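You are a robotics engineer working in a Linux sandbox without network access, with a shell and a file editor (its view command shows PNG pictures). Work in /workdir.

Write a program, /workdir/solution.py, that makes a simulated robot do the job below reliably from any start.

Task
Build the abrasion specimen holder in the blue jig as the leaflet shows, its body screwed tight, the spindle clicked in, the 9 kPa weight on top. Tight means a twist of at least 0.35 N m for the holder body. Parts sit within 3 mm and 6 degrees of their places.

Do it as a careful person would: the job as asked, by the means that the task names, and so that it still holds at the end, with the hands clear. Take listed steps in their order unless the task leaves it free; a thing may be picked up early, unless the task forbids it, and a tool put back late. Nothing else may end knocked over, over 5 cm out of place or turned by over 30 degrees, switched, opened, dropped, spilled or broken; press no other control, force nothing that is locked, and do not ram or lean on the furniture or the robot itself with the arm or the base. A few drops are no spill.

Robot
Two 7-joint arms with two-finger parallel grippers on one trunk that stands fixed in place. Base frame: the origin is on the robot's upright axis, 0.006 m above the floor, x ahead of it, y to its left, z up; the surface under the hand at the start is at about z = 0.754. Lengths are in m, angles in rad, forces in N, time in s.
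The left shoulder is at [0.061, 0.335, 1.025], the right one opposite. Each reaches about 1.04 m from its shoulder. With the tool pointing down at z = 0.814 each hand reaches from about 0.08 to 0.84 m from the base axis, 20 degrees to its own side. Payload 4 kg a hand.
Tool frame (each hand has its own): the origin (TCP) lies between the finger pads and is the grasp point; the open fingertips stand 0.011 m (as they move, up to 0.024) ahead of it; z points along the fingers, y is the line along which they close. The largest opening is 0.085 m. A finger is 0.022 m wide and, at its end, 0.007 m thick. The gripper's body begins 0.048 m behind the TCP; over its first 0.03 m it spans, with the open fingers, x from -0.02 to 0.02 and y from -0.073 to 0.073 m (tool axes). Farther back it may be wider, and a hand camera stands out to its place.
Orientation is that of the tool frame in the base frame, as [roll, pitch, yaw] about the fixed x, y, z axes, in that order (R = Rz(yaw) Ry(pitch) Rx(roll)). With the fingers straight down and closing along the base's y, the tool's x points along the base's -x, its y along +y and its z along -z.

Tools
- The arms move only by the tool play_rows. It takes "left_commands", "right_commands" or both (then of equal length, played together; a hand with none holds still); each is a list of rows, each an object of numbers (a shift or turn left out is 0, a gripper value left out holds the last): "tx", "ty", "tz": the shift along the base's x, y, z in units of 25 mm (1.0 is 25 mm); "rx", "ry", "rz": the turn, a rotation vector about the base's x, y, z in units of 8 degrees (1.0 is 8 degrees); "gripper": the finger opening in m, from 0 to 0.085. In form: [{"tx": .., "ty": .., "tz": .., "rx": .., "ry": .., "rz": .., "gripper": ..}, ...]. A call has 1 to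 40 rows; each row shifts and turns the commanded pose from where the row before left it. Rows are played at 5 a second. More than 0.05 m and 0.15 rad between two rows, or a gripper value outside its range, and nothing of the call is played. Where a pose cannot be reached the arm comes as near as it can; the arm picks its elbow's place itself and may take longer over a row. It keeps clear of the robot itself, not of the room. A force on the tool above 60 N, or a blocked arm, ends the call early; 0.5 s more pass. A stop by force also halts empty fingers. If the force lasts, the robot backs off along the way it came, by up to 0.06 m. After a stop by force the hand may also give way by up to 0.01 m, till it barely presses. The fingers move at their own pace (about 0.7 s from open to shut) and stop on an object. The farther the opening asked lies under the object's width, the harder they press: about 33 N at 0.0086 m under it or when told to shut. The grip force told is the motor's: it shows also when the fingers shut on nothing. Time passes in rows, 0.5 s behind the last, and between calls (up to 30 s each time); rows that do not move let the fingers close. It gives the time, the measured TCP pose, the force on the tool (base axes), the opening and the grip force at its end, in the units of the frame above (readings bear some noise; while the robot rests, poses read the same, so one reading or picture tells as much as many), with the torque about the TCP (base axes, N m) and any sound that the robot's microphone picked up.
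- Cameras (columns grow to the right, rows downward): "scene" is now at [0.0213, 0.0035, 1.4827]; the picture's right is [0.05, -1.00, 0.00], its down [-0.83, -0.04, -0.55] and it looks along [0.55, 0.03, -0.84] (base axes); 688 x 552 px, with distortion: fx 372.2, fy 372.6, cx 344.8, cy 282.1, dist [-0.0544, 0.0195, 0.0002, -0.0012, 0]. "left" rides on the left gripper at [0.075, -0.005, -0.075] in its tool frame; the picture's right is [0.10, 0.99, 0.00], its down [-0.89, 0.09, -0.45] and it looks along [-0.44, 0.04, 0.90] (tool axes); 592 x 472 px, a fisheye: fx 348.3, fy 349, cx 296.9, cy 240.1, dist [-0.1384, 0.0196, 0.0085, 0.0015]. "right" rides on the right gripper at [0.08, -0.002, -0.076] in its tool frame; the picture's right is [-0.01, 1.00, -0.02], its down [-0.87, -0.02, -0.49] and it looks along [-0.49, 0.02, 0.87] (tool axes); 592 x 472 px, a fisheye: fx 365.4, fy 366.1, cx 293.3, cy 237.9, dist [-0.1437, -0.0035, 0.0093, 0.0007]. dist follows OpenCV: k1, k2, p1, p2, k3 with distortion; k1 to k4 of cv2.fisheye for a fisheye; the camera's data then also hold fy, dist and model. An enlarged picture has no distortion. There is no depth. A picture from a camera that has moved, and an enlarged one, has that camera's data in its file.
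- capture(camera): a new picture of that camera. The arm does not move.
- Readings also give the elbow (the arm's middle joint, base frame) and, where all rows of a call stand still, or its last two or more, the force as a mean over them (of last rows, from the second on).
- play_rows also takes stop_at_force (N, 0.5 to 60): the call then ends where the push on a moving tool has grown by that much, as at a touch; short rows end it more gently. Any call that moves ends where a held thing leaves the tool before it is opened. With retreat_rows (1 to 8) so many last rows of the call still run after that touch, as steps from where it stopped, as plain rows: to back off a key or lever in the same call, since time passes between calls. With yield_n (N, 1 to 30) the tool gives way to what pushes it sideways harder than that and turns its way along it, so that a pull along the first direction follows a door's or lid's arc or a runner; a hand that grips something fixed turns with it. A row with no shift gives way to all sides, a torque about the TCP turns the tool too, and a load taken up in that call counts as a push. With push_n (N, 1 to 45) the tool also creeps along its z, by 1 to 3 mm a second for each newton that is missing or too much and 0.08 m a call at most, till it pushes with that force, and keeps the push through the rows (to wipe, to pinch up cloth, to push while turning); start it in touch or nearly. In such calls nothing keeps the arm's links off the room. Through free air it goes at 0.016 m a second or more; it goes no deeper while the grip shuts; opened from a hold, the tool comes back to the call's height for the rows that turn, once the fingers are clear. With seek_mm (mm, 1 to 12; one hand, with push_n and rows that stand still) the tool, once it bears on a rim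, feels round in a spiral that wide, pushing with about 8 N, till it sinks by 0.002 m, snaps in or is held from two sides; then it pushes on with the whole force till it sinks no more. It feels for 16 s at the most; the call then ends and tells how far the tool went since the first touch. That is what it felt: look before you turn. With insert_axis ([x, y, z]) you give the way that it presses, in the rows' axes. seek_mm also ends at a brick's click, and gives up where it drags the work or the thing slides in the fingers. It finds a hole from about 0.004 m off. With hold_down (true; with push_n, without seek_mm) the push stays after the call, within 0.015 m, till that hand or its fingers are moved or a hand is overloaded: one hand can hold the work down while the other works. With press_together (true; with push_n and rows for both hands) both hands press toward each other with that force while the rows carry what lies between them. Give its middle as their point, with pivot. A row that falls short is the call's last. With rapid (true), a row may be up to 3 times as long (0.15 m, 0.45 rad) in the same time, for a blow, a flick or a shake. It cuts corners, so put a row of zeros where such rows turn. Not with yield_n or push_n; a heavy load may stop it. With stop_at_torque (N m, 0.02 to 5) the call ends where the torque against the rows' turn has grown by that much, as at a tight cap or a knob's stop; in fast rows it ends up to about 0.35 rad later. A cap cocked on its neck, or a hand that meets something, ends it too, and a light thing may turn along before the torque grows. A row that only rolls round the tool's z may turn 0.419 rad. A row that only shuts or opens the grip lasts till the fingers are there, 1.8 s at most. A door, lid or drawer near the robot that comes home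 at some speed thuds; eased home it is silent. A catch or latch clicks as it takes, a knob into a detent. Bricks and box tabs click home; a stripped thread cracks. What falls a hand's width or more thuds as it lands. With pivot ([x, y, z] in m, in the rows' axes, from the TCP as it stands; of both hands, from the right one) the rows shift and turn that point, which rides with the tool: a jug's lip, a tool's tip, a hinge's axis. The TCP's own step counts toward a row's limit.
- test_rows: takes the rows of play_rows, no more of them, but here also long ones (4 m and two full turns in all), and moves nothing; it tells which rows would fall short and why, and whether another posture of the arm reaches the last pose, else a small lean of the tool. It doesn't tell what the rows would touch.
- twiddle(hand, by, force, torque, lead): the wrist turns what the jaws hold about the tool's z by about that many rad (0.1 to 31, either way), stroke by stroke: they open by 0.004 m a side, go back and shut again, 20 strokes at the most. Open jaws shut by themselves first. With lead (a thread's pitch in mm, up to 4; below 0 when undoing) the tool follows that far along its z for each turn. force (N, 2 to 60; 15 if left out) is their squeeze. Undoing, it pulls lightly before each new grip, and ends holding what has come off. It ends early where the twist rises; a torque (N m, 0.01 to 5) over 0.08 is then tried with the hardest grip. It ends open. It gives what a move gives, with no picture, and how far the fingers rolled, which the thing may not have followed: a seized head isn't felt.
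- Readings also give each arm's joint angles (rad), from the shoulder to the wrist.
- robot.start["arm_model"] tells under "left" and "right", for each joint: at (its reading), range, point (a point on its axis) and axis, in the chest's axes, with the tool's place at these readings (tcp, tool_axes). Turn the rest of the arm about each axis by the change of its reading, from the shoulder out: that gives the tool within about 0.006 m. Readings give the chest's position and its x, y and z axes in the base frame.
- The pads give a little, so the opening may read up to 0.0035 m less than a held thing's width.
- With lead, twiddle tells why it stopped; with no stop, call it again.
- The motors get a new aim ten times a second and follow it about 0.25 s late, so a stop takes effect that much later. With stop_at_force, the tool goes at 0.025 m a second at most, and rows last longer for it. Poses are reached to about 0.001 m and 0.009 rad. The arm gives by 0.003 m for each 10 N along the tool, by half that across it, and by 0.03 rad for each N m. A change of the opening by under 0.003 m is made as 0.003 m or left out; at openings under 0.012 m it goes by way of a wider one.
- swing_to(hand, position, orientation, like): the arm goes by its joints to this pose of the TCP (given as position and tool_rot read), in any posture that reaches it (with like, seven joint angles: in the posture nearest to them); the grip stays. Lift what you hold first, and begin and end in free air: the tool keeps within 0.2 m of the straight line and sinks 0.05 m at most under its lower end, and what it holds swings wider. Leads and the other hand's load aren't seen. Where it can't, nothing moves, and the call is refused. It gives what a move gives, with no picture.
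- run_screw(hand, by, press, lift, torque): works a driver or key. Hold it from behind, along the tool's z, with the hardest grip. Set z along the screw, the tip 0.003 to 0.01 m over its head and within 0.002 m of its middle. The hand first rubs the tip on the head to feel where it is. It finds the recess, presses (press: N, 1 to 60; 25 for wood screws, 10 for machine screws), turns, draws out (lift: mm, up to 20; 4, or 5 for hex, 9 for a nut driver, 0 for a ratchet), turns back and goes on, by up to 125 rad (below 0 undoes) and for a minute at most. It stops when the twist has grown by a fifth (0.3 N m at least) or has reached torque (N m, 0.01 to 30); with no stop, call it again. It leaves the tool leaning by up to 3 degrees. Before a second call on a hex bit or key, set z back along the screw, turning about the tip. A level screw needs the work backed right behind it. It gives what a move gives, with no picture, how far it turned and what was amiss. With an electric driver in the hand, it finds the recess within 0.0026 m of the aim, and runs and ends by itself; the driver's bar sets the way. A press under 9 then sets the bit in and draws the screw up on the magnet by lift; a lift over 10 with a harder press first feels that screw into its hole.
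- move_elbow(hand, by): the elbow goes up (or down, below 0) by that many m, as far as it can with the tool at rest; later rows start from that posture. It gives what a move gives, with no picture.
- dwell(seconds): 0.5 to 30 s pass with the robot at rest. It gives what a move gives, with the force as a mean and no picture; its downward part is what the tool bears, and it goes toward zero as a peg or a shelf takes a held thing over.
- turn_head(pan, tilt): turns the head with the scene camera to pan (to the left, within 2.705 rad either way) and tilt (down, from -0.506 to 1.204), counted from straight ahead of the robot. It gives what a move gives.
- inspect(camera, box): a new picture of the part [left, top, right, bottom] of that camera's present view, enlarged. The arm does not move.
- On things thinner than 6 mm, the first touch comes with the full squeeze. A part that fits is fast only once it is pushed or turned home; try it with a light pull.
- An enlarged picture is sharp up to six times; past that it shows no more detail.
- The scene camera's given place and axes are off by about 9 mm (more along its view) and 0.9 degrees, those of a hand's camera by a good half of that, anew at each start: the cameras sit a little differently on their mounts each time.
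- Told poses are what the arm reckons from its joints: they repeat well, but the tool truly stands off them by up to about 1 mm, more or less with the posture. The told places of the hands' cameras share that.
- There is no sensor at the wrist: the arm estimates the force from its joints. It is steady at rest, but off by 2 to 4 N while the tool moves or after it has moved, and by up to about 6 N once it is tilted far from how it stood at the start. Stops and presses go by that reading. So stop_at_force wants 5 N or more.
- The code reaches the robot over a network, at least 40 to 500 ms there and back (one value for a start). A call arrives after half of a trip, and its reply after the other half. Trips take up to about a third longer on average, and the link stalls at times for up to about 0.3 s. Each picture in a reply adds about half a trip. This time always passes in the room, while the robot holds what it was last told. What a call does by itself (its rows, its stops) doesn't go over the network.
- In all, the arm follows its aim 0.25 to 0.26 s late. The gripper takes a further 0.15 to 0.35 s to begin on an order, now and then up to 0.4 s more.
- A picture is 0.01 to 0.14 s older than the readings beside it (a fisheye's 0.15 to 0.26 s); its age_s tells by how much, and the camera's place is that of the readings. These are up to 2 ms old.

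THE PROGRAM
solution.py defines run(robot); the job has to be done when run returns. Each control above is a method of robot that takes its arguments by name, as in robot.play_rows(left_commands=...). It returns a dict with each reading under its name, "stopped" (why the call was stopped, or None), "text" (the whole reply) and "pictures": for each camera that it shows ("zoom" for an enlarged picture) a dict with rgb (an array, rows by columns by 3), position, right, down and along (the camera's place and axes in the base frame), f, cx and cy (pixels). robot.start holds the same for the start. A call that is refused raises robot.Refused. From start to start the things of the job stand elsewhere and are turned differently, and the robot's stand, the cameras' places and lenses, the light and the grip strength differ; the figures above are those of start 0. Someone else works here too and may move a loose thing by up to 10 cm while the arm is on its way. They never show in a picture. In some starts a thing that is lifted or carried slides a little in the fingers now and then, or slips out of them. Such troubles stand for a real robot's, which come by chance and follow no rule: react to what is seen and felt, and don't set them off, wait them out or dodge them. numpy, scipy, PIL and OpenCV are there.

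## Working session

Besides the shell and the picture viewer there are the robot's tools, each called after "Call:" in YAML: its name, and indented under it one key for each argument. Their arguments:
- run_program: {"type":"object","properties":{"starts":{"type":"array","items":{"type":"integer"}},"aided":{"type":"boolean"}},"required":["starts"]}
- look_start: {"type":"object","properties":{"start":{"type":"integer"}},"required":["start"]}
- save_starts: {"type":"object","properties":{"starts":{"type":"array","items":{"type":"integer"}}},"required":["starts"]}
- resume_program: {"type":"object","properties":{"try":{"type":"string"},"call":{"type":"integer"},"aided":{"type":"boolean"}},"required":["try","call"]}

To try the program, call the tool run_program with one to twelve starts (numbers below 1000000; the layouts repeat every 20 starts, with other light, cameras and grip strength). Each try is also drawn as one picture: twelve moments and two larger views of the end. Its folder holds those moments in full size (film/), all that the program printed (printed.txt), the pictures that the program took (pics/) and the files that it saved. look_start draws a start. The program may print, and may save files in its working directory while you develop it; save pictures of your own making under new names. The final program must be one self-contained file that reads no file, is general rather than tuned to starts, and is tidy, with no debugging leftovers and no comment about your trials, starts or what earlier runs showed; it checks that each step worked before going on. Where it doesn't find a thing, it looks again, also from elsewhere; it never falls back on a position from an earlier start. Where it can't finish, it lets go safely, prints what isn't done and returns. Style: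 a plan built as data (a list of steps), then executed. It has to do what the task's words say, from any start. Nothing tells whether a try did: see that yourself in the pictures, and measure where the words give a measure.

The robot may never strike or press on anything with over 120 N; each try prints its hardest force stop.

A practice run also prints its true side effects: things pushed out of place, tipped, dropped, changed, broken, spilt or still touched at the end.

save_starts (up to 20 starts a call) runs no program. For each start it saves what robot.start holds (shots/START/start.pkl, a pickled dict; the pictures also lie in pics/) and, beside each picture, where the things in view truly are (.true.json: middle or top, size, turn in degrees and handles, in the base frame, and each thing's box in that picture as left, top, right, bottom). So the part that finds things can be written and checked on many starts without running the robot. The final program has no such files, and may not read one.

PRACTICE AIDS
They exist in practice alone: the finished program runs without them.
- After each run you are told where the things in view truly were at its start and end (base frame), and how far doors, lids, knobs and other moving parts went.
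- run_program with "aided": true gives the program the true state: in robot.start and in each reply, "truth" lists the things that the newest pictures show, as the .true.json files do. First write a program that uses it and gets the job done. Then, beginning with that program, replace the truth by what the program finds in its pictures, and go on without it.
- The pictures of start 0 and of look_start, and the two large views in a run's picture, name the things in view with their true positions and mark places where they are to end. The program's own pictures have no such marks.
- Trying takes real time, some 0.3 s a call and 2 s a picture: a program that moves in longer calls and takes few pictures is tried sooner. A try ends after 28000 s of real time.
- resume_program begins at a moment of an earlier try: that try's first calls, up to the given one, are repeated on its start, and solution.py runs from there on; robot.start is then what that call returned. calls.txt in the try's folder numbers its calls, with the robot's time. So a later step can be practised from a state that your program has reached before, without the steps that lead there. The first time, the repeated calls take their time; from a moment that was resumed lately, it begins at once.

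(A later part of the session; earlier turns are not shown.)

View /workdir/tmp/a.png

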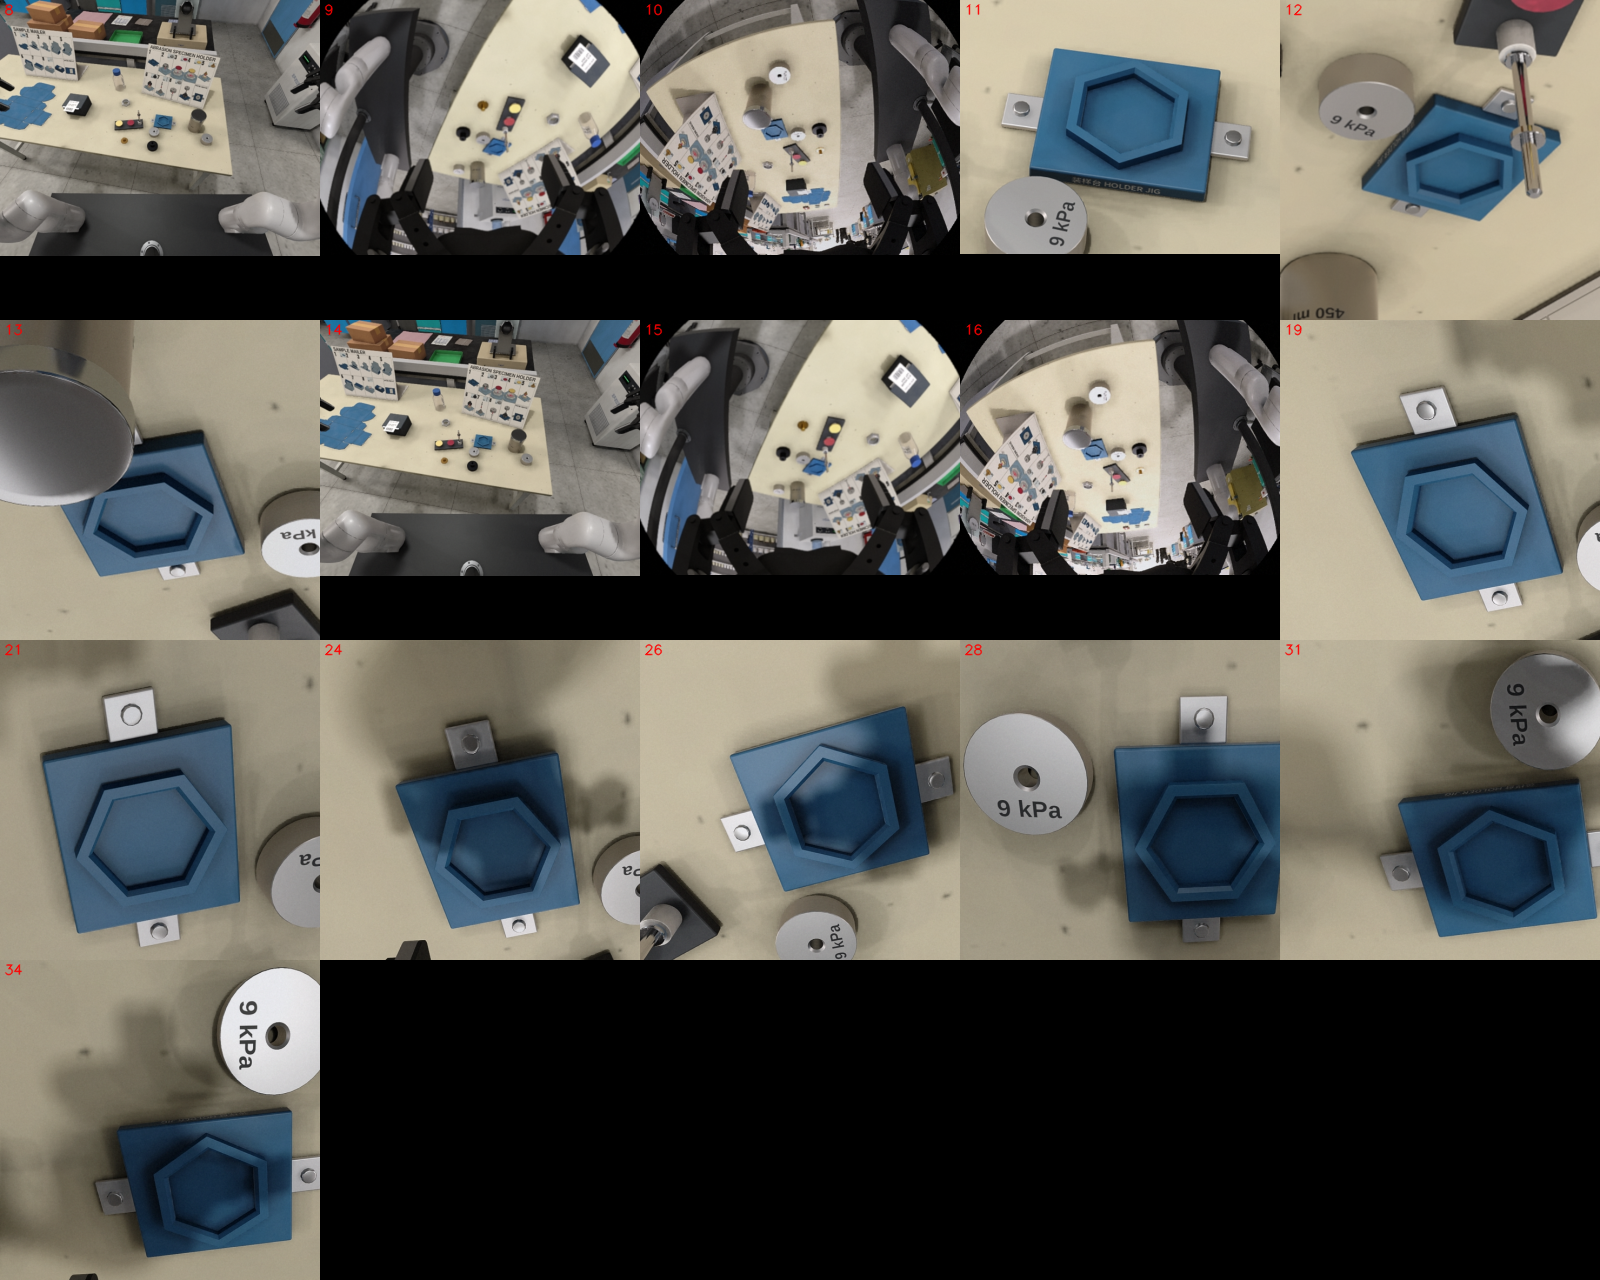

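```bash
cd /workdir && wc -l dev/*.py && cat dev/a_geo.py
```

```text
  178 dev/a_geo.py
  290 dev/b_model.py
   41 dev/base0.py
  160 dev/c_find.py
  255 dev/d_arm.py
  244 dev/e_bench.py
    4 dev/ed.py
   22 dev/env.py
  342 dev/f_steps.py
   56 dev/ld.py
   14 dev/mont.py
   12 dev/res.py
    6 dev/show.py
   81 dev/x_arm0.py
   56 dev/x_exp1.py
   24 dev/x_jig0.py
   79 dev/z_dbg.py
 1864 total
import itertools
from dataclasses import dataclass, replace
from functools import cached_property, lru_cache
from typing import Callable

import cv2
import numpy as np
from scipy import ndimage
from scipy.spatial.transform import Rotation

MM = 0.001
UP = np.array([0.0, 0.0, 1.0])


class Setback(Exception):
    """Something did not go as intended; the step may be tried again."""


# ---------------------------------------------------------------- geometry

def wrap(angle, period=2 * np.pi):
    return (angle + period / 2) % period - period / 2


def turn(vector):
    return Rotation.from_rotvec(vector).as_matrix()


def turn_between(start, end):
    return Rotation.from_matrix(end @ start.T).as_rotvec()


def unit(vectors):
    return vectors / (np.linalg.norm(vectors, axis=-1, keepdims=True) + 1e-12)


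def upright(axis):
    """The least turn that brings an axis upright."""
    return turn(unit(np.cross(axis, UP)) * np.arccos(np.clip(axis[2], -1, 1)))


def bearing(vector):
    return float(np.arctan2(vector[1], vector[0]))


def level(angle):
    return np.array([np.cos(angle), np.sin(angle), 0.0])


def circle(count):
    return np.array([level(angle) for angle in np.arange(count) * 2 * np.pi / count])


def at_height(point, z):
    return np.array([point[0], point[1], z])


def apart(a, b):
    return float(np.hypot(a[0] - b[0], a[1] - b[1]))


def tool_axes(heading, lean=0.0):
    """Fingers down with the camera towards heading, then leaned about the closing line."""
    return turn(UP * heading) @ np.diag([1.0, -1.0, -1.0]) @ turn([0.0, lean, 0.0])


class View:
    """A picture and its camera; mount corrects the told place (three shifts, three turns)."""

    def __init__(self, picture, mount=None, tool=None):
        self.data = picture
        self.rgb = np.asarray(picture["rgb"])
        self.mount = np.zeros(6) if mount is None else mount
        self.tool = tool
        self.edge_fields = {}
        self.masks = {}

    @cached_property
    def tones(self):
        return np.log(cv2.GaussianBlur(self.rgb.astype(np.float32), (0, 0), 0.9) + 30)

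    @cached_property
    def hues(self):
        """Per pixel: red over green, green over blue, and lightness."""
        red, green, blue = np.moveaxis(cv2.blur(self.tones, (3, 3)), -1, 0)
        return np.dstack([red - green, green - blue, (red + green + blue) / 3])

    def mask(self, colour):
        """Where the hues lie within the colour's bounds."""
        if colour not in self.masks:
            low, high = np.transpose(colour)
            self.masks[colour] = np.all((self.hues > low) & (self.hues < high), axis=-1)
        return self.masks[colour]

    @cached_property
    def burnt_out(self):
        return np.sum(self.rgb > 245, axis=-1) > 1

    @cached_property
    def grain(self):
        return max(2.0 * float(np.median(np.linalg.norm(np.gradient(self.tones, axis=0), axis=-1))), 0.008)

    def edge_field(self, blur):
        """Per pixel a complex number: its size tells how distinct an edge is, its angle twice the edge's normal."""
        if blur not in self.edge_fields:
            down, right = np.gradient(cv2.GaussianBlur(self.tones, (0, 0), blur * 0.8), axis=(0, 1))
            doubled = np.sum((right + 1j * down)**2, axis=-1)
            self.edge_fields[blur] = doubled / (abs(doubled) + (1.5 * self.grain)**2 / blur)
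        return self.edge_fields[blur]

    def camera(self):
        axes = np.array([self.data["right"], self.data["down"], self.data["along"]]).T
        return np.asarray(self.data["position"]) + axes @ self.mount[:3], axes @ turn(self.mount[3:])

    def project(self, points):
        eye, axes = self.camera()
        x, y, z = np.moveaxis((np.asarray(points) - eye) @ axes, -1, 0)
        k = self.data.get("dist")
        if self.data.get("model") == "fisheye":
            r = np.hypot(x, y) + 1e-12
            t = np.minimum(np.arctan2(r, z), 1.35)
            gain = t * (1 + k[0] * t**2 + k[1] * t**4 + k[2] * t**6 + k[3] * t**8) / r
            a, b = x * gain, y * gain
        else:
            a, b = x / np.maximum(z, 1e-3), y / np.maximum(z, 1e-3)
            if k is not None:
                r2 = a * a + b * b
                gain = 1 + k[0] * r2 + k[1] * r2**2 + k[4] * r2**3
                a, b = (a * gain + 2 * k[2] * a * b + k[3] * (r2 + 2 * a * a),
                        b * gain + k[2] * (r2 + 2 * b * b) + 2 * k[3] * a * b)
        return np.stack([self.data["f"] * a + self.data["cx"],
                         self.data.get("fy", self.data["f"]) * b + self.data["cy"]], axis=-1)

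    def rays(self, pixels):
        d = self.data
        lens = np.array([[d["f"], 0, d["cx"]], [0, d.get("fy", d["f"]), d["cy"]], [0, 0, 1]], float)
        pixels = np.asarray(pixels, float).reshape(-1, 1, 2)
        undo = cv2.fisheye.undistortPoints if d.get("model") == "fisheye" else cv2.undistortPoints
        flat = undo(pixels, lens, np.asarray(d.get("dist", np.zeros(4)), float)).reshape(-1, 2)
        return unit(np.c_[flat, np.ones(len(flat))] @ self.camera()[1].T)

    def on_plane(self, pixels, z):
        eye, rays = self.camera()[0], self.rays(pixels)
        return eye + rays * ((z - eye[2]) / np.minimum(rays[:, 2:], -1e-3))

    def pixels_per_metre(self, point):
        eye, axes = self.camera()
        return self.data["f"] / max((point - eye) @ axes[:, 2], 0.02)

    def holds(self, pixels, margin=0.0):
        size = np.array(self.rgb.shape[1::-1]) - 1
        return np.all((pixels >= margin) & (pixels <= size - margin), axis=-1)

    def pick(self, image, pixels):
        """The values of a picture-sized array at the pixels; zero outside it."""
        inside = self.holds(pixels)
        index = np.rint(pixels * inside[..., None]).astype(int)
        values = image[index[..., 1], index[..., 0]]
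        values[~inside] = 0
        return values

    def sample(self, image, points):
        return self.pick(image, self.project(points))


def plane_grid(centre, half, pitch):
    steps = np.arange(-round(half / pitch), round(half / pitch) + 1) * pitch
    x, y = np.meshgrid(steps, steps, indexing="ij")
    return np.stack([x, y, np.zeros_like(x)], axis=-1) + centre


def crossing(eyes, rays):
    """The point nearest to several rays, and its largest distance from them."""
    across = [np.eye(3) - np.outer(ray, ray) for ray in rays]
    point = np.linalg.lstsq(sum(across), sum(a @ e for a, e in zip(across, eyes)), rcond=None)[0]
    return point, max(np.linalg.norm(a @ (point - e)) for a, e in zip(across, eyes))
```

```bash
cd /workdir && cat dev/b_model.py
```

```text
# ---------------------------------------------------------------- shapes (nominal sizes in mm)

@dataclass(frozen=True)
class Slab:
    """A round or many-sided layer of a part, with an optional bore and chamfers at its top."""
    outer: float
    low: float
    high: float
    inner: float = 0.0
    bevel: float = 0.0
    lead_in: float = 0.0
    sides: int = 0
    bore_sides: int = 0
    aspect: float = 1.0

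    def spread(self, x, y, sides):
        if not sides:
            return np.hypot(x, y)
        angles = np.arange(sides // 2) * 2 * np.pi / sides
        return np.max([abs(x * np.cos(a) + y / self.aspect * np.sin(a)) for a in angles], axis=0)

    def contains(self, points):
        x, y, z = np.moveaxis(points, -1, 0)
        depth = self.high - z
        inside = (z > self.low) & (depth > 0)
        inside &= self.spread(x, y, self.sides) < self.outer - 0.15 - np.maximum(self.bevel - depth, 0)
        if self.inner:
            inside &= self.spread(x, y, self.bore_sides) > self.inner + 0.15 + np.maximum(self.lead_in - depth, 0)
        return inside

    def loops(self):
        outer = {(self.outer, self.low), (self.outer, self.high - self.bevel), (self.outer - self.bevel, self.high)}
        inner = {(self.inner, self.high - self.lead_in), (self.inner + self.lead_in, self.high)}
        has_rim = self.inner and self.sides == self.bore_sides
        return ([(*loop, self.sides) for loop in sorted(outer)]
                + [(*loop, self.bore_sides) for loop in sorted(inner) if has_rim])

    def loop_points(self, radius, z, sides):
        if not sides:
            outward = circle(int(24 + 2 * radius))
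            return radius * outward + z * UP, np.cross(UP, outward)
        outward = np.repeat(circle(sides), 16, axis=0)
        along = np.cross(UP, outward)
        shares = np.tile(np.linspace(-0.9, 0.9, 16), sides)[:, None] * np.tan(np.pi / sides)
        return radius * (outward + shares * along) * [1, self.aspect, 1] + z * UP, along

    def edges(self, eye):
        """Points and directions along the rims, and along the flanks as they show from the eye."""
        edges = [self.loop_points(*loop) for loop in self.loops()]
        distance = np.hypot(eye[0], eye[1])
        if not self.sides and self.high - self.low > 5 and distance > 1.2 * self.outer:
            heights = np.arange(self.low + 1, self.high - self.bevel - 0.5, 1.5)[:, None] * UP
            for side in (-1, 1):
                flank = self.outer * level(bearing(eye) + side * np.arccos(self.outer / distance))
                edges.append((flank + heights, np.tile(UP, (len(heights), 1))))
        return edges


@dataclass(frozen=True)
class Shape:
    """A part's name, the bounds of its hues (see View.hues), the match that proves it, and its layers."""
    name: str
    colour: tuple
    proof: float
    slabs: tuple

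    @property
    def height(self):
        return max(slab.high for slab in self.slabs)

    @property
    def radius(self):
        return max(slab.outer / (np.cos(np.pi / slab.sides) if slab.sides else 1) for slab in self.slabs)


BLUE = ((-1.4, -0.04), (-1.0, 0.05), (3.5, 5.7))
RED = ((0.3, 1.4), (-0.5, 0.5), (3.55, 5.5))
YELLOW = ((-0.15, 0.22), (0.2, 1.0), (3.9, 5.7))
BRASS = ((0.0, 0.45), (0.28, 1.4), (3.8, 5.6))
BLACK = ((-0.15, 0.15), (-0.22, 0.2), (3.3, 4.7))
STEEL = ((-0.17, 0.15), (-0.2, 0.22), (4.3, 5.7))
CHROME = ((-0.2, 0.2), (-0.2, 0.22), (3.9, 5.7))

JIG = Shape("jig", BLUE, 0.5, (
    Slab(49.3, -9, 0, sides=4, aspect=0.898), Slab(33, 0, 6.3, inner=25.5, lead_in=2, sides=6, bore_sides=6)))
RING = Shape("clamp ring", STEEL, 0.55, (
    Slab(25, 0, 7, inner=19.7, sides=6), Slab(19.7, 0, 2.8, inner=14.1), Slab(22.7, 7, 17.4, inner=19.7, lead_in=1.5)))
CLOTH = Shape("cloth specimen", RED, 0.55, (Slab(19, 0, 1.5),))
FOAM = Shape("foam disc", YELLOW, 0.68, (Slab(19, 0, 3),))
INSERT = Shape("brass insert", BRASS, 0.6, (Slab(18.5, 0, 3.3), Slab(7, 3.3, 25.6, bevel=1.3)))
BODY = Shape("holder body", BLACK, 0.52, (Slab(27.9, 0, 14.8), Slab(12.5, 14.8, 39, inner=4.3, lead_in=1.2)))
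SPINDLE = Shape("spindle", CHROME, 0.5, (
    Slab(4, 0, 14), Slab(7, 14, 16.6), Slab(4, 16.6, 66), Slab(8.8, 66, 69.3), Slab(4, 69.3, 101, bevel=1.5)))
WEIGHT = Shape("9 kPa weight", STEEL, 0.56, (Slab(27.8, 0, 21, inner=4.5, lead_in=1.5),))
THICK_WEIGHT = Shape("12 kPa weight", STEEL, 0.56, (Slab(27.8, 0, 30, inner=4.5, lead_in=1.5),))


@dataclass(frozen=True, eq=False)
class Thing:
    """A shape at a place: the middle of its foot, its axes, and its scale in width and in height."""
    shape: Shape
    foot: np.ndarray
    axes: np.ndarray
    wide: float
    tall: float
    match: float = 0.0

    @property
    def scale(self):
        return MM * np.array([self.wide, self.wide, self.tall])

    @property
    def radius(self):
        return self.shape.radius * self.wide * MM

    @property
    def proven(self):
        return self.match > self.shape.proof

    @property
    def tilt(self):
        return float(np.arccos(np.clip(self.axes[2, 2], -1, 1)))

    @property
    def yaw(self):
        return bearing(self.axes[:, 0])

    @property
    def middle(self):
        return self.on_axis(self.shape.height / 2)

    @property
    def top(self):
        return self.on_axis(self.shape.height)

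    def on_axis(self, height):
        return self.to_base(UP * height)

    def to_base(self, points):
        return self.foot + (points * self.scale) @ self.axes.T

    def to_own(self, points):
        return (points - self.foot) @ self.axes / self.scale

    def contains(self, points):
        own = self.to_own(points)
        inside = (own[..., 2] < self.shape.height) & (abs(own[..., 0]) < self.shape.radius)
        own = own[inside]
        inside[inside] = np.any([slab.contains(own) for slab in self.shape.slabs], axis=0)
        return inside

    def changed(self, by):
        """Shifted (three numbers), turned (three) and rescaled (two)."""
        return replace(self, foot=self.foot + by[:3], axes=turn(by[3:6]) @ self.axes,
                       wide=self.wide + by[6], tall=self.tall + by[7])

    def raised(self, by):
        return replace(self, foot=self.foot + UP * by)

    def turned(self, by, about):
        return replace(self, foot=about + turn(by) @ (self.foot - about), axes=turn(by) @ self.axes)

    def hull(self):
        return self.to_base(np.vstack([slab.loop_points(slab.outer, z, slab.sides)[0]
                                       for slab in self.shape.slabs for z in (slab.low, slab.high)]))

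    def skin(self):
        """Some points on the top face of each layer."""
        return self.to_base(np.vstack([circle(5) * (2 * slab.outer + slab.inner) / 3 + UP * slab.high
                                       for slab in self.shape.slabs]))

    def seen_edges(self, view, hiders=()):
        """The edge points in sight (own frame), their pixels, and the directions across them in the picture."""
        eye = view.camera()[0]
        edges = [edge for slab in self.shape.slabs for edge in slab.edges(self.to_own(eye))]
        own, along = (np.vstack(column) for column in zip(*edges))
        points = self.to_base(own)
        pixels = view.project(points)
        seen = view.holds(pixels, 4) & in_sight(view, points, (self, *hiders))
        across = unit(view.project(self.to_base(own + 0.1 * along)) - pixels)[:, ::-1] * [1, -1]
        return own[seen], pixels[seen], across[seen]


SIGHT_STEPS = np.r_[np.arange(0.5, 10, 0.7), np.arange(10, 130, 2.5)] * MM


def in_sight(view, points, hiders):
    """Which points are hidden neither by the hiders nor by the fingers of the hand that looks."""
    sight = points[:, None] + unit(view.camera()[0] - points)[:, None] * SIGHT_STEPS[:, None]
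    return ~np.any([body.contains(sight) for body in (*hiders, view.tool) if body], axis=(0, 2))


# ---------------------------------------------------------------- fitting shapes to pictures

def nearest_edges(view, pixels, across, reach):
    """For each pixel, the offset across to the likeliest edge in the picture, and how distinct that is."""
    steps = np.arange(-np.ceil(reach) - 2, np.ceil(reach) + 3)
    beside = np.linspace(-3, 3, 5)[:, None] * (across[:, ::-1] * [-1, 1])[:, None, None]
    grid = (pixels[:, None, None] + steps[:, None, None] * across[:, None, None] + beside).astype(np.float32)
    strips = cv2.remap(view.tones, grid.reshape(len(pixels), -1, 2), None, cv2.INTER_LINEAR,
                       borderMode=cv2.BORDER_REPLICATE)
    profile = strips.reshape(*grid.shape[:3], 3).mean(axis=2)
    slope = np.linalg.norm(profile[:, 2:] - profile[:, :-2], axis=-1) / 2
    before, here, after = slope[:, :-2], slope[:, 1:-1], slope[:, 2:]
    distinct = ((here >= before) & (here > after)) * here**2 / (here**2 + view.grain**2)
    best = np.arange(len(pixels)), np.argmax(distinct * here**0.25 * np.exp(-(steps[2:-2] / reach)**2), axis=1)
    bend = np.minimum(before[best] - 2 * here[best] + after[best], -1e-9)
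    return steps[2:-2][best[1]] + np.clip(0.5 * (before[best] - after[best]) / bend, -1, 1), distinct[best]


def fit(guess, views, leeway, hiders=(), reaches=(2.5, 1.6, 1.0, 0.7, 0.5, 0.4), mount_leeway=np.zeros(6)):
    """Fit a thing to the edges in the views.

    The columns of leeway are the changes (see Thing.changed) that count as one standard deviation.
    With mount_leeway, the camera mount that the views share is corrected too, in place.
    """
    own_count = leeway.shape[1]
    shared = own_count + 6
    mount = views[0].mount
    first_mount = mount.copy()
    state = np.zeros(shared + 2 * len(views))
    thing, match = guess, 0.0
    for reach in reaches:
        slopes, misses, weights = [], [], []
        for index, view in enumerate(views):
            own, pixels, across = thing.seen_edges(view, hiders)
            if len(own) < 10:
                return replace(guess, match=0.0)
            gain = view.pixels_per_metre(thing.middle) * MM
            slack = slice(shared + 2 * index, shared + 2 * index + 2)
            offsets, distinct = nearest_edges(view, pixels + state[slack] * VIEW_SLACK * gain, across,
                                              max(reach * gain, 1.5))
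            moved = [view.project(thing.changed(0.01 * change).to_base(own)) for change in leeway.T]
            moved += [View(view.data, view.mount + 0.01 * change).project(thing.to_base(own))
                      for change in np.diag(mount_leeway)]
            slope = np.zeros((len(own), len(state)))
            slope[:, :shared] = np.sum((np.array(moved) - pixels) * across, axis=-1).T / (0.01 * gain)
            slope[:, slack] = across * VIEW_SLACK
            slopes.append(slope)
            misses.append(offsets / gain)
            weights.append(distinct)
        slope, miss, distinct = np.vstack(slopes), np.concatenate(misses), np.concatenate(weights)
        step = np.zeros(len(state))
        for _ in range(4):
            weight = distinct / (1 + ((miss - slope @ step) / (0.35 * reach))**2) / max(reach, 0.5)**2
            step = np.linalg.solve(slope.T * weight @ slope + np.eye(len(state)), slope.T @ (weight * miss) - state)
        state += step
        thing = guess.changed(leeway @ state[:own_count])
        mount[:] = first_mount + mount_leeway * state[own_count:shared]
        match = float(np.mean(distinct * np.exp(-((miss - slope @ step) / (0.8 * reach))**2)))
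    return replace(thing, match=match)


VIEW_SLACK = 0.25


def leeway(aside=0.0, up=0.0, tilt=0.0, yaw=0.0, wide=0.0, tall=0.0):
    return np.diag([aside * MM, aside * MM, up * MM, tilt, tilt, yaw, wide, tall])


def edge_evidence(view, pixels, across, blur):
    """How well edges show at these pixels in these directions, from 0 to 1; averaged over the last axis."""
    wanted = (across[..., 0] + 1j * across[..., 1])**2
    return np.mean((view.pick(view.edge_field(blur), pixels) * np.conj(wanted)).real, axis=-1)


def slide(guess, view, reach, hiders=(), yaws=(0.0,), pitch=0.8 * MM):
    """The guess, shifted level (and turned by one of the yaws) to where its colour and edges show best."""
    blur = max(1, round(0.5 * pitch * view.pixels_per_metre(guess.middle)))
    tries = [replace(guess, match=0.0)]
    for yaw in yaws:
        thing = replace(guess, axes=turn(UP * yaw) @ guess.axes)
        own, _, across = thing.seen_edges(view, hiders)
        shifts = plane_grid(np.zeros(3), reach, pitch).reshape(-1, 3)
        coloured = view.sample(view.mask(guess.shape.colour) | view.burnt_out, thing.skin() + shifts[:, None])
        shifts = shifts[coloured.mean(axis=1) > 0.35]
        if len(own) < 10 or not len(shifts):
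            continue
        for count in (25, 200):
            some = np.linspace(0, len(own) - 1, count).astype(int)
            scores = edge_evidence(view, view.project(thing.to_base(own[some]) + shifts[:, None]), across[some], blur)
            shifts = shifts[np.argsort(-scores)[:100]]
        tries.append(replace(thing, foot=thing.foot + shifts[0], match=float(scores.max())))
    return best(tries)


def best(things):
    return max(things, key=lambda thing: thing.match)
```

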